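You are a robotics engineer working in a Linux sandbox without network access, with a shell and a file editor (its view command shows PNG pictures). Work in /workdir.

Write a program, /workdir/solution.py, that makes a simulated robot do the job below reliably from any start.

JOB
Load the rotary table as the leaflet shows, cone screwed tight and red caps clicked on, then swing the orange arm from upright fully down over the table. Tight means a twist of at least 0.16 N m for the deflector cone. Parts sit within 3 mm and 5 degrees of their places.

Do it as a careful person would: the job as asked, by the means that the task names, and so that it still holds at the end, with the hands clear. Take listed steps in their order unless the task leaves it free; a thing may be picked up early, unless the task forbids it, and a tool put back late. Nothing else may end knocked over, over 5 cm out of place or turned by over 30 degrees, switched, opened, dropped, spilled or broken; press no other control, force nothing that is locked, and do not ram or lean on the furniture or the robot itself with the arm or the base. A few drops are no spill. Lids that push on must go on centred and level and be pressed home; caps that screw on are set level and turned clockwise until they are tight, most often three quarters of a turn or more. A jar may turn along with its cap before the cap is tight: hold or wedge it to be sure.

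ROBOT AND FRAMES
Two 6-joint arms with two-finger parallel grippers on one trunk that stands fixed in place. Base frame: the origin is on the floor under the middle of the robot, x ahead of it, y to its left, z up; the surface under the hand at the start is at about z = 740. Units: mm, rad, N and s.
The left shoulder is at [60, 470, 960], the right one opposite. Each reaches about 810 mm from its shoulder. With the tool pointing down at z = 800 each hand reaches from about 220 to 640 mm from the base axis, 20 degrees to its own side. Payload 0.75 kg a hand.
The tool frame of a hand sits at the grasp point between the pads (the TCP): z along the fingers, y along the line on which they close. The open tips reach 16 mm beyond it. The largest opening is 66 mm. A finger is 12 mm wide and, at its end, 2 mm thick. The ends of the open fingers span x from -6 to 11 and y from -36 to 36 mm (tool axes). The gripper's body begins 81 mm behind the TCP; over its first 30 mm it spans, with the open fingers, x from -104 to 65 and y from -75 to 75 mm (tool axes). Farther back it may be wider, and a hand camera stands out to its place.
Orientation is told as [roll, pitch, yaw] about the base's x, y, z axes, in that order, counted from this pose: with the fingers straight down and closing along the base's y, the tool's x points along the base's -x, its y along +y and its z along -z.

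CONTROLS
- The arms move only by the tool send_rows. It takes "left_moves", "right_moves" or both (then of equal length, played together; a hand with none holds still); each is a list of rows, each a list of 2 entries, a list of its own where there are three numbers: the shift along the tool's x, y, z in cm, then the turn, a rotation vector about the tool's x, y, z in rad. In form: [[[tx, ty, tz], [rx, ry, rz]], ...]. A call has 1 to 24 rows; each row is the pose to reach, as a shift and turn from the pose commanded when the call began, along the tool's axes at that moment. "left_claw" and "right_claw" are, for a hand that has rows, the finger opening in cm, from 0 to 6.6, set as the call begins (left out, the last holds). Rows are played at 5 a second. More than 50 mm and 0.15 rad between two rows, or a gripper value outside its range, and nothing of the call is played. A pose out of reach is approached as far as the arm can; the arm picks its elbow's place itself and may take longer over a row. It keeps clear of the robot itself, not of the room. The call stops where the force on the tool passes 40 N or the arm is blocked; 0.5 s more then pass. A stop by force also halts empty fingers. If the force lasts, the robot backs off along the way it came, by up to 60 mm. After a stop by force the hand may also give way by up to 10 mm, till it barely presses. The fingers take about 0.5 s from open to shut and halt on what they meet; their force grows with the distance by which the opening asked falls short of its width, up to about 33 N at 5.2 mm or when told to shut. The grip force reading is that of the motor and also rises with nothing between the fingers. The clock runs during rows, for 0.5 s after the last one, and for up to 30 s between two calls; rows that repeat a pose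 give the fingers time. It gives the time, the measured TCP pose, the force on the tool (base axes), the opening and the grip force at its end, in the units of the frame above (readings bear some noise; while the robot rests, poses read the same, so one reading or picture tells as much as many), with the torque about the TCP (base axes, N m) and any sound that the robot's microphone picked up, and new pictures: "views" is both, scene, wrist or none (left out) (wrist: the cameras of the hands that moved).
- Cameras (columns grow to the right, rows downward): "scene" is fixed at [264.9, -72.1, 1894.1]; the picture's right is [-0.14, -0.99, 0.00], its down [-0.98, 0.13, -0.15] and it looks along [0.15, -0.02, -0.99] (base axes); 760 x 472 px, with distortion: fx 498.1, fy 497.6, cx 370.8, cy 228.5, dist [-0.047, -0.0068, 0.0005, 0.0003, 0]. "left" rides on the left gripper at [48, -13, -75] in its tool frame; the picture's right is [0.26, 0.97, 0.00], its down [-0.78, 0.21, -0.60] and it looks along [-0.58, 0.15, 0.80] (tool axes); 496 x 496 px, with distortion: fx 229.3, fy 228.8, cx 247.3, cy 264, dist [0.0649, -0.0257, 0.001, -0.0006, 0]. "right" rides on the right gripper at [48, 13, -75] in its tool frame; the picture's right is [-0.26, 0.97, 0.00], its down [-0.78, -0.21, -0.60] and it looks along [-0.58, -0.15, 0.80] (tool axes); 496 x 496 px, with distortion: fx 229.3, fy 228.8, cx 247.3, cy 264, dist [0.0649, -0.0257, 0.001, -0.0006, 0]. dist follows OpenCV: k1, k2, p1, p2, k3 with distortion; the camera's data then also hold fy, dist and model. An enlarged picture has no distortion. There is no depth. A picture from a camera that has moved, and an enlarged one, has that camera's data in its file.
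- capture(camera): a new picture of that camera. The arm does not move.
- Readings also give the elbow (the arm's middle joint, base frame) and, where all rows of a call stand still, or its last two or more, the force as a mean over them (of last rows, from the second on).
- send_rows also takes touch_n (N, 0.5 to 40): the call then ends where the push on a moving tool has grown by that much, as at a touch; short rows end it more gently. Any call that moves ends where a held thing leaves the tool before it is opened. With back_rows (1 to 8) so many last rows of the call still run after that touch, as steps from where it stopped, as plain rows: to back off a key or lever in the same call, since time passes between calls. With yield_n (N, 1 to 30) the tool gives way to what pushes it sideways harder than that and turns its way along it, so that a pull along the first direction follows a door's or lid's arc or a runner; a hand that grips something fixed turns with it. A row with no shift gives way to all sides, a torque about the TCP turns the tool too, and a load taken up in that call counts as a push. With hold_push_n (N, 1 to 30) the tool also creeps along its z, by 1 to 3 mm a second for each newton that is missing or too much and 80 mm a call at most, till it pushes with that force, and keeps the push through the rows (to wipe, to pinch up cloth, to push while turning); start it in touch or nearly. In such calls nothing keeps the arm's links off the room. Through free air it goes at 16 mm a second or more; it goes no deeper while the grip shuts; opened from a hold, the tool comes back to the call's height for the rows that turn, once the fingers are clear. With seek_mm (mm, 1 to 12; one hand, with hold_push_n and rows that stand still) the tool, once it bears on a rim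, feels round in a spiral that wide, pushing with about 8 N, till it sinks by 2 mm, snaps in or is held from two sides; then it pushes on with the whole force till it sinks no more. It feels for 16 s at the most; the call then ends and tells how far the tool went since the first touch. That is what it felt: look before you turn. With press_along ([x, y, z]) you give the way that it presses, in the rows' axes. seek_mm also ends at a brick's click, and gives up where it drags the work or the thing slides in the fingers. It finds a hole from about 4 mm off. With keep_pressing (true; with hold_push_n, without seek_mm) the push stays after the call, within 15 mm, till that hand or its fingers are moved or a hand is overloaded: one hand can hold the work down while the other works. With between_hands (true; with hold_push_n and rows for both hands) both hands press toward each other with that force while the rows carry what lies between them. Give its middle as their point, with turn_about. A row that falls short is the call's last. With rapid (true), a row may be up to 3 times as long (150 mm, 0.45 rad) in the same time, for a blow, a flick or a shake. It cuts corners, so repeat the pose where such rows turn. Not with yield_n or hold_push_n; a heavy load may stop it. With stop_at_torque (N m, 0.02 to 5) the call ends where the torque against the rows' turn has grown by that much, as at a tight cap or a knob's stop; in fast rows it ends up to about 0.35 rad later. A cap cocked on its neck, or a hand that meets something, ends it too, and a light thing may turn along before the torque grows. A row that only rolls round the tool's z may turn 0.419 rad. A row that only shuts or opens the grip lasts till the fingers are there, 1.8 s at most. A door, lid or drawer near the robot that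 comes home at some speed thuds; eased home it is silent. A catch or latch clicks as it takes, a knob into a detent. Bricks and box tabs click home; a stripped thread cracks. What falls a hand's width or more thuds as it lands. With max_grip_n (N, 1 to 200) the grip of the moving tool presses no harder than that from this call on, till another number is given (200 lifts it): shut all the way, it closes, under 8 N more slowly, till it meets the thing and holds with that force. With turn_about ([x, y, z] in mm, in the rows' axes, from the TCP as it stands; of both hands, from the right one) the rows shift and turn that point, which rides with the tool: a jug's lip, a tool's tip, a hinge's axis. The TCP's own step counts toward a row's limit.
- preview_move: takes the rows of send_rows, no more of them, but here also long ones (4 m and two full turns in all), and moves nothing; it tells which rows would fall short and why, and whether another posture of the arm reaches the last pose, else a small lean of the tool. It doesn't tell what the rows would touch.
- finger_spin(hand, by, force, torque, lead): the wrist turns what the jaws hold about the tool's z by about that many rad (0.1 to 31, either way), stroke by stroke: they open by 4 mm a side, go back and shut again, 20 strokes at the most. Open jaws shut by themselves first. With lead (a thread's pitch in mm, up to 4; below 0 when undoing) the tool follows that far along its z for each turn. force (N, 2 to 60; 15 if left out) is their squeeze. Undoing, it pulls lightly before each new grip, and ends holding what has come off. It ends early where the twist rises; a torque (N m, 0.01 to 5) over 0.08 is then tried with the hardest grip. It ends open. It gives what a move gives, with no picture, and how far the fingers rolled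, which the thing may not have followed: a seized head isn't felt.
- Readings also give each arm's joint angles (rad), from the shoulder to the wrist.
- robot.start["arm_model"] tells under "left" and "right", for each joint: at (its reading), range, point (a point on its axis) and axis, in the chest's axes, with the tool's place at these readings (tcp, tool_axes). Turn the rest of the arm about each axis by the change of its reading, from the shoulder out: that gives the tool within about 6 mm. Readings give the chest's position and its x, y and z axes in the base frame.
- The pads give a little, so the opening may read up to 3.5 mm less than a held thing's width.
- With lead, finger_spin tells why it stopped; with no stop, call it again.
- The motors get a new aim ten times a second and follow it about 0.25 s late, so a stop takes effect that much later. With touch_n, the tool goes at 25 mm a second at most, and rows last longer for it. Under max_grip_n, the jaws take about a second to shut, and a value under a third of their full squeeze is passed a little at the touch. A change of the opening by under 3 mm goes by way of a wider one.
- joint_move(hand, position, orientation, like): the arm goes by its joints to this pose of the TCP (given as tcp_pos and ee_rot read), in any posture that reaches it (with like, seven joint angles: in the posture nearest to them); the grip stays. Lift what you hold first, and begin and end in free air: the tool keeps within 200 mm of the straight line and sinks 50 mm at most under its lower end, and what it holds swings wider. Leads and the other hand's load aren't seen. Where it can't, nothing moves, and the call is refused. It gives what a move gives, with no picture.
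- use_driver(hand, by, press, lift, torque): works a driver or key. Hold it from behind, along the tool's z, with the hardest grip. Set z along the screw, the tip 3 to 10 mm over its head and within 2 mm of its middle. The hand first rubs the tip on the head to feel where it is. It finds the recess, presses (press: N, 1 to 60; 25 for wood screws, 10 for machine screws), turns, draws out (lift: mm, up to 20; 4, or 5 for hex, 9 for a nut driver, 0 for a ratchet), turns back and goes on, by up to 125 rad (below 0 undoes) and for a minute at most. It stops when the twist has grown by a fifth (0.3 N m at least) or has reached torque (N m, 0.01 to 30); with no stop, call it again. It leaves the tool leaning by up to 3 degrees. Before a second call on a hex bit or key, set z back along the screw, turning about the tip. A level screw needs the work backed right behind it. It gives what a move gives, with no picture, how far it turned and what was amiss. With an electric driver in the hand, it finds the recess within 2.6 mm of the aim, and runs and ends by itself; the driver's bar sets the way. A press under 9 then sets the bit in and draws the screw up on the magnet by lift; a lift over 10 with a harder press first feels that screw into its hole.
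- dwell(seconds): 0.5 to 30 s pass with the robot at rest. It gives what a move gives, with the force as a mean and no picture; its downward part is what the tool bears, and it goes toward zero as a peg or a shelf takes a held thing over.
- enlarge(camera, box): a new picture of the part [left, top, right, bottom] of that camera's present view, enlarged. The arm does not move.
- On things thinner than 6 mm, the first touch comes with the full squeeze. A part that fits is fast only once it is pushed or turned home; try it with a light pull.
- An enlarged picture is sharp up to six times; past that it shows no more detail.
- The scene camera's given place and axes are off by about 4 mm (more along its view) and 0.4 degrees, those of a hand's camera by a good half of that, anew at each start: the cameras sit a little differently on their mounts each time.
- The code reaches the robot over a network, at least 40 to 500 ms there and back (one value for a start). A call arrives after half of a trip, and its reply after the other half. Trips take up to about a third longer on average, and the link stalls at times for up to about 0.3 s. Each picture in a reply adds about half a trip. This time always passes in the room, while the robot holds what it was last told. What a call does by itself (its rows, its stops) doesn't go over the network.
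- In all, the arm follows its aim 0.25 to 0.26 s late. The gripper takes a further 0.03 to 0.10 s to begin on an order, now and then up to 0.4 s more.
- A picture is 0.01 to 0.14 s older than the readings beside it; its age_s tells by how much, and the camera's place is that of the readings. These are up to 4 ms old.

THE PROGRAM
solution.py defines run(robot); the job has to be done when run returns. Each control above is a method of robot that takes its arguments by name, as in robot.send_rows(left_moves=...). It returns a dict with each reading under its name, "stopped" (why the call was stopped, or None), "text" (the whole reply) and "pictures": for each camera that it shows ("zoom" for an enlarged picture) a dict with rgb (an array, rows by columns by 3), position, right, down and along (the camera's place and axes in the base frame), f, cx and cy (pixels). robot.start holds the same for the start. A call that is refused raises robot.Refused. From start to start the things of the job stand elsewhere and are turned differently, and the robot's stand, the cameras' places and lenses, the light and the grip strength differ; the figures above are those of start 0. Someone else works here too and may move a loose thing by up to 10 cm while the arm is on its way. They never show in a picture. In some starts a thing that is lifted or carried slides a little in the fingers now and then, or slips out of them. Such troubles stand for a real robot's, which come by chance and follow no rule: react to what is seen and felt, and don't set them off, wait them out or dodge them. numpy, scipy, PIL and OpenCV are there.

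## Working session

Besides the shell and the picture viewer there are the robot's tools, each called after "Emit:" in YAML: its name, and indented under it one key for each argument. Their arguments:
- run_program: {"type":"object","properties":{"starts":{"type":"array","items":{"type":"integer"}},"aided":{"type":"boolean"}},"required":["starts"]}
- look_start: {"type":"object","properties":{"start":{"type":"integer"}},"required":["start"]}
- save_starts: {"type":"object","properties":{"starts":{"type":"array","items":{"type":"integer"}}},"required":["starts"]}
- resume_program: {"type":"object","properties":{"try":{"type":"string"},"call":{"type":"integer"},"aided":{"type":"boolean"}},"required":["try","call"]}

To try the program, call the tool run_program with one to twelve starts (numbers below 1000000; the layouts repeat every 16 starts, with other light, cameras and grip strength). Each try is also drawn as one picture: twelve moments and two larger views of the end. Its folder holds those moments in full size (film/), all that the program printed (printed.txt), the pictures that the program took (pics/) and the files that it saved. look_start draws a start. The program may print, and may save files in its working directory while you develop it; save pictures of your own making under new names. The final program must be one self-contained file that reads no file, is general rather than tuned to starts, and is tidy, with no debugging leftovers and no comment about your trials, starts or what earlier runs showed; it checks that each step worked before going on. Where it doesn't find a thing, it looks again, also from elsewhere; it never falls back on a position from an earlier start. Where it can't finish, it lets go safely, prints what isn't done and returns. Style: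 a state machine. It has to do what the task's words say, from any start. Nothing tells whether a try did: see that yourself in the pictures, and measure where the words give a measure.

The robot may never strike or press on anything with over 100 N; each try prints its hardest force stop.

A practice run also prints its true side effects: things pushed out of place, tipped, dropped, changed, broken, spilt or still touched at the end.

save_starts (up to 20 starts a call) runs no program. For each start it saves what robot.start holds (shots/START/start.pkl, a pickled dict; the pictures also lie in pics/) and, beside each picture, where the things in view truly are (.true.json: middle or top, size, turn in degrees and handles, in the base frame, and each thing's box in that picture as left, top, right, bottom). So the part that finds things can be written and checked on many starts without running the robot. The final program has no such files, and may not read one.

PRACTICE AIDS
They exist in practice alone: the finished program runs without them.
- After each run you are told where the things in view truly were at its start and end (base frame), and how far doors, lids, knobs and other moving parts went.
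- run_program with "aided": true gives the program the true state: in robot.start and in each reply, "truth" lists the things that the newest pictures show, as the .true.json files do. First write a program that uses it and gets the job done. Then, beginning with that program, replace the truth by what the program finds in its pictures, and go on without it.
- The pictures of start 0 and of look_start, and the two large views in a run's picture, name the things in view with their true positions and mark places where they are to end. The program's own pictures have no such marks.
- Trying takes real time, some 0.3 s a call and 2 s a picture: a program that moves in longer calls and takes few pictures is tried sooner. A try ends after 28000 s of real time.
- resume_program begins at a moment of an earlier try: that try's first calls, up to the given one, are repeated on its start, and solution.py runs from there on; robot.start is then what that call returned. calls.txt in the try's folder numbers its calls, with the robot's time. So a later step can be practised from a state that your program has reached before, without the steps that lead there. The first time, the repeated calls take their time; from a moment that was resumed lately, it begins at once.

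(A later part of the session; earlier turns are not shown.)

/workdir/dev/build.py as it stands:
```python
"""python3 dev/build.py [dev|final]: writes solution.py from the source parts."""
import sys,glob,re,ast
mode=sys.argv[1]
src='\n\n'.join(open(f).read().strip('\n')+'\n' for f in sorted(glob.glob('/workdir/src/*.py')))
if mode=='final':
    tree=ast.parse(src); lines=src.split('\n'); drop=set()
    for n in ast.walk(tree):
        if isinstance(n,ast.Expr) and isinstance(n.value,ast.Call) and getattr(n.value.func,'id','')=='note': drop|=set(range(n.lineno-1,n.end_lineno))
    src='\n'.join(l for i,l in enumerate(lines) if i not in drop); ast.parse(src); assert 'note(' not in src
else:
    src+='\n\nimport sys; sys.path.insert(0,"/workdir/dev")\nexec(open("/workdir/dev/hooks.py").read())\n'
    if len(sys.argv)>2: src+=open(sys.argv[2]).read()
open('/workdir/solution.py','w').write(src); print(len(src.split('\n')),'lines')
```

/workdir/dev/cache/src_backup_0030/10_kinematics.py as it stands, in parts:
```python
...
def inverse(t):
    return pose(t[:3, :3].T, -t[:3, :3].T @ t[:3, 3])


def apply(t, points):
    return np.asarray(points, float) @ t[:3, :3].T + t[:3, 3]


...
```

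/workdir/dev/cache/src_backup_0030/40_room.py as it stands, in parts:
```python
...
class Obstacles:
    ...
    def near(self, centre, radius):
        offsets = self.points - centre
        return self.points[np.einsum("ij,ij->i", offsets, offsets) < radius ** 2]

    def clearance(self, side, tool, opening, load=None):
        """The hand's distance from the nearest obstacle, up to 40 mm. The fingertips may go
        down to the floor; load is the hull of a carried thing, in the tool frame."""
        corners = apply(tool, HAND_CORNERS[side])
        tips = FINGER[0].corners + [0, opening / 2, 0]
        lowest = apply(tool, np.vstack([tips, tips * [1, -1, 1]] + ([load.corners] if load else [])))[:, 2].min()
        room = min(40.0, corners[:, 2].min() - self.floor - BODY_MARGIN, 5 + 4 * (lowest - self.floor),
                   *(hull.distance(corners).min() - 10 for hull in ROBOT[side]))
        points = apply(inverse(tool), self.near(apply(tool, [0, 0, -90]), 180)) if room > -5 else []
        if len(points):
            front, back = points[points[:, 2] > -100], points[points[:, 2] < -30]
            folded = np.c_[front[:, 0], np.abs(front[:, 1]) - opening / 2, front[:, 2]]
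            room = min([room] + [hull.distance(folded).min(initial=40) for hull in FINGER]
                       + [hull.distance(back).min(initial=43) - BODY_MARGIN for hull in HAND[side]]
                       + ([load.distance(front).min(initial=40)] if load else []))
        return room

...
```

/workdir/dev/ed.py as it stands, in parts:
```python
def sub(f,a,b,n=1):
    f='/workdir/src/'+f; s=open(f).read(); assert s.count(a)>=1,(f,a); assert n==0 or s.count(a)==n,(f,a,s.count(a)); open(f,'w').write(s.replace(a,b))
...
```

```bash
cd /workdir/dev; export OMP_NUM_THREADS=1 OPENBLAS_NUM_THREADS=1; cat ed.py; python3 - <<'E'
from ed import *
sub(R,"""        points = apply(inverse(tool), self.near(apply(tool, [0, 0, -90]), 180)) if room > -5 else []
""","""        if room < -5:
            return room - 20
        points = apply(inverse(tool), self.near(apply(tool, [0, 0, -90]), 180))
""")
E
nohup sh -c 'python3 t25.py 0 > /tmp/o0; python3 t25.py 9 > /tmp/o9' >/dev/null 2>&1 &
cd /workdir; rm -f STOP; python3 dev/build.py dev; cat dev/hooks.py; cat dev/show.sh
```

```text
def sub(f,a,b,n=1):
    f='/workdir/src/'+f; s=open(f).read(); assert s.count(a)>=1,(f,a); assert n==0 or s.count(a)==n,(f,a,s.count(a)); open(f,'w').write(s.replace(a,b))
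def between(f,a,b,new):
    f='/workdir/src/'+f; s=open(f).read(); i=s.index(a); j=s.index(b,i) if b else len(s); open(f,'w').write(s[:i]+new+s[j:])
K,E,T,P,R,W,F,A,RT,G,L,S,H,J='10_kinematics.py 20_edges.py 30_things.py 35_parts.py 40_room.py 45_world.py 47_finding.py 50_arm.py 55_route.py 60_grasps.py 65_looking.py 70_setup.py 80_handling.py 90_job.py'.split()
2510 lines
# Dev only: logging, overlays and snapshots. Executed inside the program's namespace.
import pickle as _pk, os as _os, time as _tm, io as _io, traceback as _tb, glob as _gl
import rec as _rec
np.set_printoptions(precision=2,suppress=True,linewidth=200)
_S={'f':None,'rec':None,'job':None,'t0':_tm.time()}
_G=globals()
def log(*a):
    if _S['f'] is None: print(*a); return
    j=_S['job']; a=[round(float(x),2) if isinstance(x,(float,np.floating)) else x for x in a]
    _S['f'].write('[%d %.0f] '%(_S['rec'].n,j.link.readings.get('time',0) if j else 0)+' '.join(map(str,a))+'\n'); _S['f'].flush()
def overlay(view,items,name=None):
    im=np.ascontiguousarray(view.rgb.astype(np.uint8)[:,:,::-1])
    for outline,placed,hulls,c in items:
        e,px,n=in_picture(view,outline(inverse(placed)[:3,3]),placed,hulls)
        for p in px: cv2.circle(im,(int(p[0]*16),int(p[1]*16)),9,c,-1,cv2.LINE_AA,4)
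    if name and _S['f']:
        _os.makedirs('ov',exist_ok=True); cv2.imwrite('ov/%04d_%s.jpg'%(_S['rec'].n,name.replace(' ','')),im,[1,88])
    _S['im']=im
    return im
def _rig(p):
    j=_S['job']; return p-j.world.table[:3,3] if j and j.world else p
def note(kind,*a):
    if kind=='sight':
        side,view,fit,table,good=a; E=inverse(table)@view.eye@fit.placed
        log('sight',side,'share %.2f n %d'%(fit.share,fit.count),good,'err',E[:3,3],np.degrees(rotvec(E[:3,:3])))
    elif kind in ('locate','askew','in hand','on slot'):
        view,old,new,hulls=a; d=new.middle-old.middle
        if kind=='in hand': d=view.tool[:3,:3].T@d
        log('  '+kind,old.shape.name,'score %.2f'%new.score,'at',_rig(new.middle).round(1),'moved',d,'turn %.1f'%np.degrees(np.arccos(min(1,old.placed[:3,2]@new.placed[:3,2]))),'tilt %.1f'%np.degrees(new.tilt),'zoom %.1f'%(view.focal[0]/229))
        overlay(view,[(new.shape.outline,inverse(view.eye)@new.placed,hulls,(0,255,0))],kind)
    elif kind=='offset':
        view,edges,fit,hulls,offset=a; log('  offset',offset,'share %.2f n %d'%(fit.share,fit.count))
        overlay(view,[(lambda e:edges,fit.placed,hulls,(255,0,255))],kind)
    elif kind=='lever':
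        view,fit,angles,score=a; log('  lever',angles,'share %.2f'%fit.share,score); overlay(view,[(lever_outline,fit.placed,view.fingers,(0,255,0))],kind)
    else: log('  '+kind,*a)
def _named():
    d={('shape',s.name):s for s in (ARBOR,CAP,CONE,SMALL_GEAR,LARGE_GEAR,SOCKET,HUB)}
    d.update({('fix',f.name):f for f in FIXTURES}); d.update({('grip',s.name,i):g for s in GRIPS for i,g in enumerate(GRIPS[s])}); return d
def _make(name): return object.__new__(_G[name])
def dump(obj,path):
    ids={id(v):k for k,v in _named().items()}; seen={}
    class P(_pk.Pickler):
        def persistent_id(s,o):
            if o is _make: return ('make',)
            if isinstance(o,_rec.Rec): return ('robot',)
            return ids.get(id(o))
        def reducer_override(s,o):
            t=type(o)
            if not isinstance(o,type) and _G.get(t.__name__) is t and t.__module__==Job.__module__:
                d=dict(o.__dict__)
                if t is View: d.update(rgb=None,free=None,layers={})
                if t is Link: d['readings']={k:v for k,v in o.readings.items() if k!='pictures'}
                return _make,(t.__name__,),d
            return NotImplemented
    with open(path,'wb') as f: P(f,4).dump(obj)
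def undump(path,robot=None):
    named=_named()
    class U(_pk.Unpickler):
        def persistent_load(s,k): return _make if k==('make',) else robot if k==('robot',) else named[k]
    return U(open(path,'rb')).load()
RESUME=None
def run(robot):
    robot=_S['rec']=_rec.Rec(robot); _S['f']=open('log.txt','a'); _os.makedirs('snap',exist_ok=True)
    _G['print']=lambda *a:(log('!!',*a),sys.stdout.write(' '.join(map(str,a))[:110]+'\n'))
    if RESUME: job,name=undump(RESUME,robot); job.link.readings=dict(robot.start); state=getattr(job,name)
    else: job=Job(robot); state=job.prepare
    _S['job']=job; k=0
    while state:
        k+=1; dump((job,state.__name__),'snap/%04d_%03d_%s.pkl'%(robot.n,k,state.__name__)); m=job.move; t=_tm.process_time()
        extra=''
        if state==job.approach: extra='%s %s at %s tilt %.0f -> %s cost %.1f room %.1f lean %.2f%s'%(m.arm.side,m.part.shape.name,_rig(m.part.middle).round(),np.degrees(m.part.tilt),('slot' if m.slot.guide else 'STOP')+str(_rig(m.slot.placed[:3,3]).round()),m.cost,m.pick.room,np.arctan2(*(-m.grip.held[[0,2],2])),'' if m.grip in GRIPS[m.part.shape] else ' TIGHT')
        log(state.__name__.upper(),extra); was=state
        try: state=job.step(state)
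        except Exception: log(_tb.format_exc()); sys.stdout.write(_tb.format_exc()[-600:]); break
        if _tm.process_time()-t>4: log('  cpu %.0f'%(_tm.process_time()-t))
        if was.__name__ in ('prepare','survey','sweep') and job.world: log('  missing',[s.name for s in job.world.missing()],'low',[(p.shape.name,round(float(p.score),2),_rig(p.middle).round().tolist()) for p in sorted(job.world.loose(),key=lambda p:p.score)[:3]])
        if _os.path.exists('/workdir/STOP'): break
    log('real time %.0f'%(_tm.time()-_S['t0']))
#!/bin/bash
# compact view of a run's log
grep -E 'APPROACH|halt|  off |!!|cpu|RECOVER|SURVEY|SWEEP|INSPECT|swung|lever|  at |askew|there|real time|Error|missing' $1/log.txt | sed 's/  */ /g' | cut -c1-${2:-150}
```

Emit:
run_program:
  starts: [1,3,14]

```text
start 1: the program ran to its end; ended at 737 s after 405 calls; force stops 0; side effects: none; picture: runs/021_start1/film.png
truly, at the start (base frame, mm): arbor middle [542.0, -55.0, 772.0], turned 61.0 degrees; large gear middle [664.0, -332.0, 748.0], turned 53.0 degrees; arbor middle [282.0, -421.0, 768.0], turned -54.0 degrees; small gear middle [295.0, -345.0, 748.0], turned -164.0 degrees; arbor middle [464.0, 113.0, 768.0], turned 63.0 degrees; large gear middle [607.0, -552.0, 748.0], turned -169.0 degrees; arbor middle [291.0, -160.0, 768.0], turned -77.0 degrees; small gear middle [456.0, -822.0, 748.0], turned 172.0 degrees; arbor middle [513.0, -159.0, 772.0], turned -92.0 degrees; large gear middle [417.0, -641.0, 752.0], turned -78.0 degrees; arbor middle [639.0, 105.0, 768.0], turned 44.0 degrees; small gear middle [306.0, -542.0, 748.0], turned 29.0 degrees; mask cap middle [279.0, -19.0, 750.0], turned -80.0 degrees; mask cap middle [571.0, 115.0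, 750.0], turned 145.0 degrees; mask cap middle [301.0, -267.0, 750.0], turned -122.0 degrees; mask cap middle [293.0, -95.0, 750.0], turned -174.0 degrees
truly, at the end (base frame, mm): arbor middle [523.0, -359.0, 817.0], turned 0.0 degrees; large gear middle [665.0, -314.0, 748.0], turned 12.0 degrees; arbor middle [387.0, -281.0, 817.0], turned -39.0 degrees; small gear middle [454.0, -242.0, 822.0], turned -137.0 degrees; arbor middle [522.0, -281.0, 817.0], turned -70.0 degrees; large gear middle [387.0, -281.0, 822.0], turned -128.0 degrees; arbor middle [455.0, -398.0, 817.0], turned -124.0 degrees; small gear middle [387.0, -359.0, 822.0], turned -133.0 degrees; arbor middle [387.0, -359.0, 817.0], turned -106.0 degrees; large gear middle [454.0, -398.0, 822.0], turned -38.0 degrees; arbor middle [455.0, -242.0, 817.0], turned -16.0 degrees; small gear middle [523.0, -359.0, 822.0], turned 178.0 degrees; mask cap middle [279.0, -19.0, 750.0], turned -80.0 degrees; mask cap middle [571.0, 115.0, 750.0], turned 145.0 degrees; mask cap middle [301.0, -267.0, 750.0], turned -122.0 degrees; mask cap middle [293.0, -95.0, 750.0], turned -174.0 degrees
pick: a pose is out of reach
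pick: stopped in row 4 (right hand): the held thing left the tool; the commanded pose is now the measured one
choose: none of the parts that are due can be found and taken
choose: none of the parts that are due can be found and taken
choose: none of the parts that are due can be found and taken
Not done: 1 of 3 large gear not in place; 6 of 6 cap not in place; orange arm not swung down

start 3: the program ran to its end; ended at 944 s after 507 calls; force stops 0; side effects: none; picture: runs/021_start3/film.png
truly, at the start (base frame, mm): arbor middle [612.0, -148.0, 772.0], turned -125.0 degrees; large gear middle [615.0, -392.0, 748.0], turned -85.0 degrees; arbor middle [311.0, -2.0, 750.0], turned -108.0 degrees; small gear middle [577.0, -562.0, 748.0], turned 90.0 degrees; arbor middle [367.0, -157.0, 768.0], turned 31.0 degrees; large gear middle [298.0, -510.0, 748.0], turned -154.0 degrees; arbor middle [454.0, -19.0, 768.0], turned -126.0 degrees; small gear middle [587.0, -656.0, 748.0], turned 90.0 degrees; arbor middle [426.0, 55.0, 768.0], turned 111.0 degrees; large gear middle [726.0, -447.0, 748.0], turned -60.0 degrees; arbor middle [281.0, -108.0, 768.0], turned -118.0 degrees; small gear middle [327.0, -798.0, 748.0], turned 125.0 degrees; mask cap middle [390.0, 114.0, 750.0], turned 60.0 degrees; mask cap middle [291.0, -291.0, 750.0], turned -90.0 degrees; mask cap middle [293.0, -231.0, 750.0], turned 17.0 degrees; mask cap middle [296.0, 27.0, 750.0], turned 127.0 degrees
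truly, at the end (base frame, mm): arbor middle [523.0, -359.0, 817.0], turned -165.0 degrees; large gear middle [523.0, -281.0, 822.0], turned 97.0 degrees; arbor middle [388.0, -281.0, 817.0], turned 108.0 degrees; small gear middle [523.0, -359.0, 822.0], turned 60.0 degrees; arbor middle [387.0, -359.0, 817.0], turned 2.0 degrees; large gear middle [455.0, -398.0, 822.0], turned -128.0 degrees; arbor middle [523.0, -281.0, 817.0], turned -141.0 degrees; small gear middle [455.0, -242.0, 822.0], turned 132.0 degrees; arbor middle [455.0, -242.0, 817.0], turned 79.0 degrees; large gear middle [388.0, -281.0, 822.0], turned 113.0 degrees; arbor middle [455.0, -398.0, 817.0], turned -163.0 degrees; small gear middle [388.0, -359.0, 822.0], turned -170.0 degrees; mask cap middle [523.0, -359.0, 841.0], turned 105.0 degrees; mask cap middle [387.0, -359.0, 841.0], turned -120.0 degrees; mask cap middle [455.0, -398.0, 841.0], turned -14.0 degrees; mask cap middle [523.0, -281.0, 841.0], turned 118.0 degrees
The table is loaded and the orange arm is down.

start 14: the program ran to its end; ended at 3660 s after 1142 calls; force stops 3, the hardest at 50 N; side effects: arbor on the floor; picture: runs/021_start14/film.png
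truly, at the start (base frame, mm): arbor middle [497.0, 243.0, 768.0], turned 60.0 degrees; large gear middle [559.0, -657.0, 748.0], turned 171.0 degrees; arbor middle [643.0, -132.0, 768.0], turned -171.0 degrees; arbor middle [487.0, -76.0, 768.0], turned 179.0 degrees; large gear middle [741.0, -377.0, 748.0], turned -157.0 degrees; arbor middle [653.0, -19.0, 768.0], turned 96.0 degrees; small gear middle [378.0, -544.0, 752.0], turned -149.0 degrees; arbor middle [310.0, 155.0, 768.0], turned -50.0 degrees; large gear middle [302.0, -620.0, 748.0], turned 5.0 degrees; arbor middle [333.0, -286.0, 768.0], turned 133.0 degrees; small gear middle [303.0, -455.0, 748.0], turned 14.0 degrees; mask cap middle [300.0, -125.0, 750.0], turned 155.0 degrees; mask cap middle [290.0, -216.0, 750.0], turned -12.0 degrees; mask cap middle [276.0, -70.0, 750.0], turned 12.0 degrees; mask cap middle [650.0, -74.0, 750.0], turned 81.0 degrees; mask cap middle [436.0, -81.0, 750.0], turned 59.0 degrees
truly, at the end (base frame, mm): large gear middle [559.0, -657.0, 748.0], turned 171.0 degrees; arbor middle [455.0, -298.0, 817.0], turned -126.0 degrees; small gear middle [671.0, -270.0, 748.0], turned -1.0 degrees; arbor middle [523.0, -181.0, 817.0], turned 164.0 degrees; large gear middle [741.0, -377.0, 748.0], turned -157.0 degrees; arbor middle [387.0, -181.0, 817.0], turned 97.0 degrees; small gear middle [378.0, -544.0, 752.0], turned -149.0 degrees; arbor middle [522.0, -259.0, 817.0], turned -19.0 degrees; large gear middle [302.0, -620.0, 748.0], turned 5.0 degrees; arbor middle [387.0, -259.0, 817.0], turned 130.0 degrees; small gear middle [303.0, -455.0, 748.0], turned 14.0 degrees; mask cap middle [300.0, -125.0, 750.0], turned 155.0 degrees; mask cap middle [290.0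, -216.0, 750.0], turned -12.0 degrees; mask cap middle [276.0, -70.0, 750.0], turned 12.0 degrees; mask cap middle [388.0, -390.0, 750.0], turned 66.0 degrees; mask cap middle [436.0, -81.0, 750.0], turned 59.0 degrees
place: a pose is out of reach
recover: a pose is out of reach
place: a pose is out of reach
recover: a pose is out of reach
check: the arbor is not where it was put
approach: the arbor is not where it was seen
approach: the arbor is not where it was seen
sweep: stopped in row 24 (left hand): the force on the tool passed its limit at 40 N (the readings are from af
sweep: stopped in row 4 (right hand): the force on the tool passed its limit at 45 N (the readings are from af
approach: stopped in row 5 (right hand): the force on the tool passed its limit at 50 N (the readings are from
choose: none of the parts that are due can be found and taken
choose: none of the parts that are due can be found and taken
approach: the arbor is not where it was seen
choose: none of the parts that are due can be found and taken
Not done: 1 of 6 arbor not in place; 3 of 3 small gear not in place; 3 of 3 large gear not in place; 6 of 6 ca
```

```bash
cd /workdir; cat /tmp/o0 /tmp/o9; grep -n -B12 -A6 '!!' runs/021_start1/log.txt | sed 's/  */ /g' | cut -c1-200 | head -90
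```

```text
0 cap [659.09 -93.93 749.81]
    right room -3.5 [ 0.11  0.7   0.   17.87] q [ 0.66  1.22  0.65 -0.53  0.73  0.85] arm 66 [44. -3.  3. -1. 20. 34. 17.  0.] z [ 0.64  0.07 -0.77]
    right room -3.8 [ 0.15  0.72  0.   10.79] q [ 0.66  1.2   0.71 -0.55  0.65  0.85] arm 65 [36. -4. -1. -2. 13. 33. 16. -2.] z [ 0.65  0.1  -0.75]
    right room -3.0 [ 0.49  0.77  0.32 12.66] q [ 0.69  1.21  0.75 -0.81  0.65  0.86] arm 51 [28. -3.  0. -1. 12. 23. 40. -0.] z [ 0.73  0.03 -0.68]
    right room -3.3 [-0.    0.69 -0.12 15.18] q [ 0.64  1.19  0.71 -0.49  0.65  0.9 ] arm 62 [43. -3. -3. -1. 13. 30.  3. -1.] z [ 0.63  0.12 -0.77]
    right room -2.6 [ 0.7   0.72  0.51 15.76] q [ 0.71  1.22  0.74 -0.9   0.68  0.78] arm 48 [27. -3. -1. -0. 13. 19. 50. -1.] z [ 0.76 -0.   -0.65]
    right room -3.0 [ 0.6   0.78  0.41 17.93] q [ 0.7   1.18  0.8  -0.91  0.62  0.89] arm 50 [29. -3. -1.  0. 12. 21. 43. -1.] z [ 0.76  0.04 -0.65]
9 cap [600.96 -56.57 749.87]
    right room -2.8 [-0.03  0.61  0.   18.  ] q [ 0.78  1.22  0.6  -0.54  0.95  1.04] arm 59 [53. -3. -2. -1. 18. 30. 10.  4.] z [ 0.57 -0.02 -0.82]
    right room -2.8 [-0.02  0.61  0.   18.  ] q [ 0.78  1.22  0.61 -0.54  0.94  1.04] arm 59 [53. -3. -3. -1. 18. 30. 10.  4.] z [ 0.57 -0.01 -0.82]
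    right room -1.5 [ 0.16  0.65  0.13 17.86] q [ 0.8   1.21  0.65 -0.63  0.91  0.98] arm 69 [48. -2.  2.  1. 23. 36. 23.  1.] z [ 0.62 -0.03 -0.79]
    right room -1.9 [ 0.15  0.64  0.13 17.25] q [ 0.79  1.22  0.63 -0.61  0.93  0.97] arm 68 [48. -2.  2.  0. 23. 35. 23.  2.] z [ 0.61 -0.04 -0.79]
    right room -3.6 [ 0.65  0.66  0.53 13.31] q [ 0.84  1.22  0.72 -0.89  0.88  0.86] arm 51 [28. -4. -3.  0. 15. 20. 48. -2.] z [ 0.73 -0.09 -0.68]
    right room -3.9 [ 0.14  0.63  0.1  14.5 ] q [ 0.79  1.21  0.65 -0.59  0.9   0.96] arm 64 [46. -4. -0. -2. 22. 33. 19.  0.] z [ 0.6  -0.01 -0.8 ]
9 cap [650.71 -50.63 749.89]
    right room -11.8 [ 0.3   0.82  0.   14.16] q [ 0.7   1.21  0.74 -0.63  0.5   0.85] arm 26 [ 29.  -5. -12. -10.  -2.   2.  -3.  -9.] z [ 0.7   0.22 -0.68]
    right room -11.8 [ 0.29  0.82  0.   13.9 ] q [ 0.7   1.21  0.73 -0.64  0.51  0.87] arm 27 [ 29.  -5. -12. -10.  -1.   2.  -3.  -9.] z [ 0.7   0.21 -0.68]
    right room -11.8 [ 0.14  0.81 -0.13 14.4 ] q [ 0.7   1.21  0.74 -0.63  0.49  0.96] arm 25 [ 30.  -5. -12. -10.  -6.   2.  -7.  -7.] z [ 0.7   0.22 -0.68]
    right room -12.8 [ 0.6   0.96  0.35 17.55] q [ 0.75  1.21  0.83 -1.24  0.5   1.29] arm 32 [ 14.  -3. -10. -11.   9.   4.  19.  -7.] z [ 0.83  0.15 -0.54]
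    right room -11.9 [ 0.09  0.81 -0.18 10.09] q [ 0.69  1.21  0.76 -0.62  0.47  0.99] arm 25 [ 26.  -5. -12. -10.  -8.   1.  -6.  -6.] z [ 0.69  0.24 -0.68]
    right room -12.8 [ 2.23 -0.34  0.74 15.15] q [ 0.7   1.21  0.73 -0.6   0.51 -1.24] arm 26 [ 20.  -4.  -9. -11.  -0.   2.   3.  -8.] z [ 0.69  0.22 -0.69]
26-[50 106] at [ 0.52 0.93 -0.06]
27-[52 109] CARRY 
28-[53 115] AIM 
29-[54 115] in hand cap score 0.36 at [ -73.7 -209.5 7.3] moved [ 0.02 0.64 -1.62] turn 0.8 tilt 0.8 zoom 3.0
30-[54 115] PLACE 
31-[59 123] CHECK 
32-[60 123] locate cap score 0.59 at [ -68.5 -210.2 -33.4] moved [ 1.49 -0.18 0.56] turn 0.4 tilt 0.4 zoom 4.2
33-[60 123] CHOOSE 
34-[60 123] cpu 10
35-[60 123] APPROACH right large gear at [209. -12. -40.] tilt 0 -> STOP[ -10. -230. -44.] cost 4.4 room 5.5 lean -0.19 TIGHT
36-[62 138] locate large gear score 0.48 at [210.1 -11.5 -39.6] moved [0.92 0.22 0.41] turn 0.2 tilt 0.2 zoom 2.8
37-[62 138] PICK 
38:[65 142] !! pick: a pose is out of reach
39-[65 142] RECOVER 
40-[66 144] SURVEY 
41-[78 153] there cap [ 300.18 -264.51 749.98] 0.6 True
42-[78 153] there cap [278.08 -16.35 750.02] 0.58 True
43-[78 153] there cap [292.66 -93.19 750. ] 0.57 True
44-[78 153] there cap [570.92 118.5 749.95] 0.54 True
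--
56-[78 153] there arbor [541.6 -51.75 772.55] 0.35 True
57-[78 153] there arbor [638.12 108.74 768.54] 0.35 True
58-[78 153] there arbor [ 281.14 -418.05 768.5 ] 0.32 True
59-[78 153] there arbor [ 512.23 -155.49 772.61] 0.35 True
60-[78 153] cpu 5
61-[78 153] missing [] low [('arbor', 0.3, [58.0, 161.0, -15.0]), ('arbor', 0.32, [-173.0, -101.0, -19.0]), ('arbor', 0.35, [184.0, 426.0, -19.0])]
62-[78 153] CHOOSE 
63-[78 153] cpu 10
64-[78 153] APPROACH right large gear at [210. -12. -40.] tilt 0 -> STOP[ -10. -230. -44.] cost 5.7 room 2.7 lean -0.81 TIGHT
65-[81 178] locate large gear score 0.49 at [209.7 -11.9 -39.7] moved [-0.42 -0.39 -0.14] turn 0.3 tilt 0.2 zoom 3.6
66-[81 178] PICK 
67-[83 182] at [0.01 0.14 0.26]
68:[85 184] !! pick: stopped in row 4 (right hand): the held thing left the tool; the commanded pose is now the measured one
69-[85 184] RECOVER 
70-[87 187] SURVEY 
71-[100 195] there cap [ 300.18 -264.51 749.98] 0.59 True
72-[100 195] there cap [278.08 -16.35 750.02] 0.58 True
73-[100 195] there cap [292.66 -93.19 750. ] 0.57 True
74-[100 195] there cap [570.92 118.5 749.95] 0.53 True
--
322-[373 681] CARRY 
323-[375 687] AIM 
324-[376 687] in hand small gear score 0.47 at [ 66.8 -38.8 89.3] moved [0.69 0.21 0.01] turn 0.1 tilt 0.1 zoom 2.3
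325-[376 687] offset [0. 0.3 0.02] share 0.69 n 185
326-[376 687] PLACE 
327-[377 689] halt [-0.3 1.06 35.9 ] [0. 0. 0.]
328-[378 691] off [-2.14 -0.54 24.75] [1.1, 1.3, 0.7] 30.9
329-[380 694] off [-0.76 -0.01 0.35] [3.4, 0.8, 4.1] 30.9
330-[383 698] CHECK 
331-[384 698] offset [0.4 0.26 0.09] share 0.65 n 82
332-[384 698] on slot small gear score 0.48 at [ 68.1 -38.4 34.6] moved [0.1 0.27 0.5 ] turn 0.1 tilt 0.1 zoom 3.4
333-[384 698] CHOOSE 
334:[384 698] !! choose: none of the parts that are due can be found and taken
335-[384 698] cpu 8
336-[384 698] RECOVER 
337-[384 698] SURVEY 
338-[395 711] there cap [ 300.18 -264.51 749.98] 0.6 True
339-[395 711] there cap [278.08 -16.35 750.02] 0.57 True
340-[395 711] there cap [292.66 -93.19 750. ] 0.57 True
341-[395 711] there cap [570.92 118.5 749.95] 0.54 True
342-[395 711] there cap [646.01 -84.58 749.94] 0.54 True
343-[395 711] there cap [ 385.85 -526.99 754.56] 0.56 True
344-[395 711] there large gear [ 664.82 -309.99 748.02] 0.45 True
345-[395 711] missing [] low [('large gear', 0.45, [210.0, 7.0, -40.0]), ('cap', 0.54, [192.0, 232.0, -38.0]), ('cap', 0.56, [117.0, 435.0, -38.0])]
346-[395 711] CHOOSE 
347:[395 711] !! choose: none of the parts that are due can be found and taken
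348-[395 711] cpu 20
349-[395 711] RECOVER 
350-[395 711] SURVEY 
351-[405 711] there cap [ 300.18 -264.51 749.98] 0.59 True
352-[405 711] there cap [278.08 -16.35 750.02] 0.58 True
353-[405 711] there cap [292.66 -93.19 750. ] 0.57 True
354-[405 711] there cap [570.92 118.5 749.95] 0.54 True
355-[405 711] there cap [646.01 -84.58 749.94] 0.54 True
356-[405 711] there cap [ 385.85 -526.99 754.56] 0.56 True
357-[405 711] there large gear [ 664.82 -309.99 748.02] 0.45 True
358-[405 711] missing [] low [('large gear', 0.45, [210.0, 7.0, -40.0]), ('cap', 0.54, [192.0, 232.0, -38.0]), ('cap', 0.56, [117.0, 435.0, -38.0])]
359-[405 711] CHOOSE 
360:[405 711] !! choose: none of the parts that are due can be found and taken
361-[405 711] cpu 17
362-[405 711] GIVE_UP 
363-[405 711] FINISH 
364-[405 711] REPORT 
365:[405 711] !! Not done: 1 of 3 large gear not in place; 6 of 6 cap not in place; orange arm not swung down
366-[405 711] real time 553
```

View /workdir/runs/021_start1/film.png

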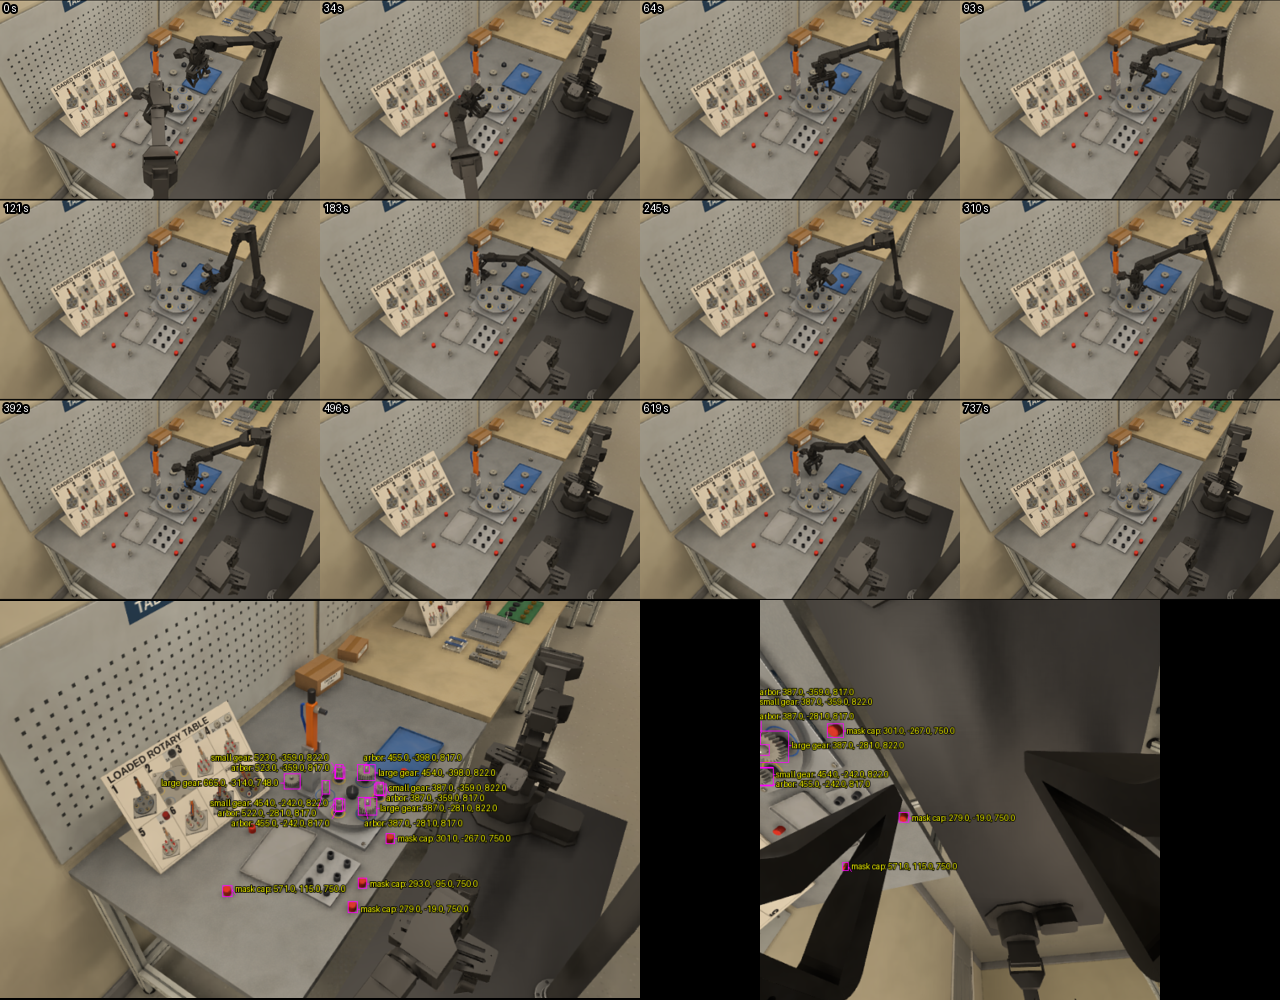

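```bash
cd /workdir; grep -v ' there ' runs/021_start14/log.txt | grep -n -m12 -B9 -A3 '!!' | sed 's/  */ /g' | cut -c1-190 | head -120
```

```text
143-[206 416] PICK 
144-[211 424] at [-1.31 2.42 -2. ]
145-[213 427] CARRY 
146-[214 429] AIM 
147-[215 429] in hand arbor score 0.24 at [ 59.4 325.5 67. ] moved [-0.99 -0.2 0.13] turn 0.6 tilt 6.4 zoom 1.6
148-[215 429] in hand arbor score 0.24 at [ 59.4 325.5 67. ] moved [-0.99 -0.2 0.13] turn 0.6 tilt 6.4 zoom 1.6
149-[215 429] offset [-1.34 0.78 -1.81] share 0.24 n 19
150-[215 429] PLACE 
151-[221 453] halt [ 61.12 282.63 32.03] [0. 0. 0.]
152:[221 453] !! place: a pose is out of reach
153-[221 453] RECOVER 
154:[221 453] !! recover: a pose is out of reach
155-[221 453] RECOVER 
156-[221 453] CARRY 
157-[222 457] AIM 
158-[223 457] in hand arbor score 0.32 at [ 73. 360.8 70.6] moved [-0.38 0.09 0.14] turn 0.3 tilt 11.1 zoom 1.6
159-[223 457] offset [-0.77 -0.18 -0.04] share 0.61 n 21
160-[223 457] PLACE 
161:[223 457] !! place: a pose is out of reach
162-[223 457] RECOVER 
163:[223 457] !! recover: a pose is out of reach
164-[223 457] RECOVER 
165-[223 457] CARRY 
166-[224 463] AIM 
167-[225 463] in hand arbor score 0.37 at [ 52.4 647.9 56.5] moved [ 0.03 0.1 -0.06] turn 0.1 tilt 8.6 zoom 3.0
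168-[225 463] PLACE 
169-[236 500] CHECK 
170-[237 500] locate arbor score 0.01 at [-53.8 360.8 -18.6] moved [-3.85 -9.16 0.89] turn 0.4 tilt 0.4 zoom 4.1
171-[237 500] askew arbor score 0.03 at [-36.1 370.8 -19.6] moved [13.87 0.85 -0.1 ] turn 14.0 tilt 14.0 zoom 4.1
172:[237 500] !! check: the arbor is not where it was put
173-[237 500] SURVEY 
174-[248 504] cpu 18
175-[248 504] missing [] low [('arbor', 0.17, [262.0, -60.0, -20.0]), ('arbor', 0.37, [198.0, 201.0, -20.0]), ('small gear', 0.47, [216.0, -49.0, -40.0])]
176-[248 504] CHOOSE 
177-[248 504] APPROACH right arbor at [262. -60. -20.] tilt 0 -> slot[-68. 39. 1.] cost 4.3 room 20.6 lean 0.70
178-[251 532] locate arbor score 0.00 at [261.8 -60.3 -19.5] moved [0. 0. 0.] turn 0.0 tilt 0.0 zoom 3.2
179-[251 532] askew arbor score 0.00 at [261.8 -60.3 -19.5] moved [0. 0. 0.] turn 0.0 tilt 0.0 zoom 3.2
180:[251 532] !! approach: the arbor is not where it was seen
181-[251 532] SURVEY 
182-[262 539] cpu 25
183-[262 539] missing ['arbor'] low [('arbor', 0.37, [198.0, 201.0, -20.0]), ('small gear', 0.47, [216.0, -49.0, -40.0]), ('large gear', 0.48, [104.0, -437.0, -40.0])]
--
233-[301 692] AIM 
234-[302 692] in hand cap score 0.36 at [ -73.3 -171.1 3.8] moved [-0.34 0.99 -1.83] turn 0.7 tilt 0.8 zoom 3.0
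235-[302 692] PLACE 
236-[307 702] CHECK 
237-[308 702] locate cap score 0.58 at [ -66.2 -169.5 -37. ] moved [3.79 0.48 1. ] turn 0.4 tilt 0.4 zoom 4.7
238-[308 702] CHOOSE 
239-[308 702] APPROACH right arbor at [238. 109. -37.] tilt 90 -> STOP[ 10. -290. -29.] cost 6.1 room 2.7 lean 2.00 TIGHT
240-[311 718] locate arbor score 0.11 at [240.9 106.2 -37.4] moved [ 2.47 -2.64 0.01] turn 7.7 tilt 88.0 zoom 2.4
241-[311 718] askew arbor score 0.11 at [241.1 106.2 -37.6] moved [ 2.68 -2.56 -0.13] turn 7.6 tilt 88.0 zoom 2.4
242:[311 718] !! approach: the arbor is not where it was seen
243-[311 718] SURVEY 
244-[323 725] cpu 22
245-[323 725] missing ['arbor'] low [('arbor', 0.37, [198.0, 201.0, -20.0]), ('small gear', 0.47, [216.0, -49.0, -40.0]), ('large gear', 0.48, [104.0, -437.0, -40.0])]
--
375-[429 1144] missing ['arbor'] low [('arbor', 0.37, [198.0, 201.0, -20.0]), ('small gear', 0.47, [216.0, -49.0, -40.0]), ('large gear', 0.48, [104.0, -437.0, -40.0])]
376-[429 1144] CHOOSE 
377-[429 1144] SWEEP 
378-[432 1156] missing ['arbor'] low [('arbor', 0.37, [198.0, 201.0, -20.0]), ('small gear', 0.47, [216.0, -49.0, -40.0]), ('large gear', 0.48, [104.0, -437.0, -40.0])]
379-[432 1156] CHOOSE 
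380-[432 1156] SWEEP 
381-[436 1170] missing ['arbor'] low [('arbor', 0.37, [198.0, 201.0, -20.0]), ('small gear', 0.47, [216.0, -49.0, -40.0]), ('large gear', 0.48, [104.0, -437.0, -40.0])]
382-[436 1170] CHOOSE 
383-[436 1170] SWEEP 
384:[438 1181] !! sweep: stopped in row 24 (left hand): the force on the tool passed its limit at 40 N (the readings are from after the stop); the commanded pose is now the measured one
385-[438 1181] missing ['arbor'] low [('arbor', 0.37, [198.0, 201.0, -20.0]), ('small gear', 0.47, [216.0, -49.0, -40.0]), ('large gear', 0.48, [104.0, -437.0, -40.0])]
386-[438 1181] RECOVER 
387-[438 1181] SURVEY 
--
481-[528 1431] missing ['arbor'] low [('arbor', 0.37, [198.0, 201.0, -20.0]), ('small gear', 0.47, [216.0, -49.0, -40.0]), ('large gear', 0.48, [104.0, -437.0, -40.0])]
482-[528 1431] CHOOSE 
483-[528 1431] SWEEP 
484-[530 1434] missing ['arbor'] low [('arbor', 0.37, [198.0, 201.0, -20.0]), ('small gear', 0.47, [216.0, -49.0, -40.0]), ('large gear', 0.48, [104.0, -437.0, -40.0])]
485-[530 1434] CHOOSE 
486-[530 1434] SWEEP 
487-[533 1442] missing ['arbor'] low [('arbor', 0.37, [198.0, 201.0, -20.0]), ('small gear', 0.47, [216.0, -49.0, -40.0]), ('large gear', 0.48, [104.0, -437.0, -40.0])]
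488-[533 1442] CHOOSE 
489-[533 1442] SWEEP 
490:[535 1448] !! sweep: stopped in row 4 (right hand): the force on the tool passed its limit at 45 N (the readings are from after the stop); the commanded pose is now the measured one
491-[535 1448] missing ['arbor'] low [('arbor', 0.37, [198.0, 201.0, -20.0]), ('small gear', 0.47, [216.0, -49.0, -40.0]), ('large gear', 0.48, [104.0, -437.0, -40.0])]
492-[535 1448] RECOVER 
493-[535 1448] SURVEY 
--
645-[669 1948] SWEEP 
646-[672 1962] cpu 5
647-[672 1962] missing ['arbor'] low [('arbor', 0.37, [198.0, 201.0, -20.0]), ('small gear', 0.47, [216.0, -49.0, -40.0]), ('large gear', 0.48, [104.0, -437.0, -40.0])]
648-[672 1962] CHOOSE 
649-[672 1962] SWEEP 
650-[676 1980] cpu 4
651-[676 1980] missing ['arbor'] low [('arbor', 0.37, [198.0, 201.0, -20.0]), ('small gear', 0.47, [216.0, -49.0, -40.0]), ('large gear', 0.48, [104.0, -437.0, -40.0])]
652-[676 1980] CHOOSE 
653-[676 1980] APPROACH right arbor at [198. 201. -20.] tilt 0 -> slot[-68. 39. 1.] cost 7.7 room 10.6 lean 1.20
654:[678 1990] !! approach: stopped in row 5 (right hand): the force on the tool passed its limit at 50 N (the readings are from after the stop); the commanded pose is now the measured one
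655-[678 1990] RECOVER 
656-[678 1990] SURVEY 
657-[690 1996] cpu 26
--
824-[830 2542] offset [-0.15 -0.26 -0. ] share 0.57 n 150
825-[830 2542] PLACE 
826-[832 2545] halt [-0. 1.09 19.87] [0. 0. 0.]
827-[833 2546] off [-0.34 -0.47 9.14] [3.1, 3.7, 3.0] 10.9
828-[835 2549] off [-0.22 -0.58 0.28] [3.0, 2.6, 10.1] 10.9
829-[838 2553] CHECK 
830-[839 2553] offset [ 0.03 -0.01 -0.27] share 0.68 n 121
831-[839 2553] on slot arbor score 0.33 at [-67.9 38.8 29.1] moved [-0.38 -0.29 -0.09] turn 0.3 tilt 0.3 zoom 2.8
832-[839 2553] CHOOSE 
833:[839 2553] !! choose: none of the parts that are due can be found and taken
834-[839 2553] RECOVER 
835-[839 2553] SURVEY 
836-[850 2557] cpu 23
--
984-[972 3029] missing ['arbor'] low [('small gear', 0.47, [216.0, -49.0, -40.0]), ('large gear', 0.48, [104.0, -437.0, -40.0]), ('large gear', 0.48, [285.0, -158.0, -40.0])]
985-[972 3029] CHOOSE 
986-[972 3029] SWEEP 
987-[977 3050] cpu 5
988-[977 3050] missing ['arbor'] low [('small gear', 0.47, [216.0, -49.0, -40.0]), ('large gear', 0.48, [104.0, -437.0, -40.0]), ('large gear', 0.48, [285.0, -158.0, -40.0])]
989-[977 3050] CHOOSE 
990-[977 3050] SWEEP 
991-[982 3068] missing ['arbor'] low [('small gear', 0.47, [216.0, -49.0, -40.0]), ('large gear', 0.48, [104.0, -437.0, -40.0]), ('large gear', 0.48, [285.0, -158.0, -40.0])]
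```

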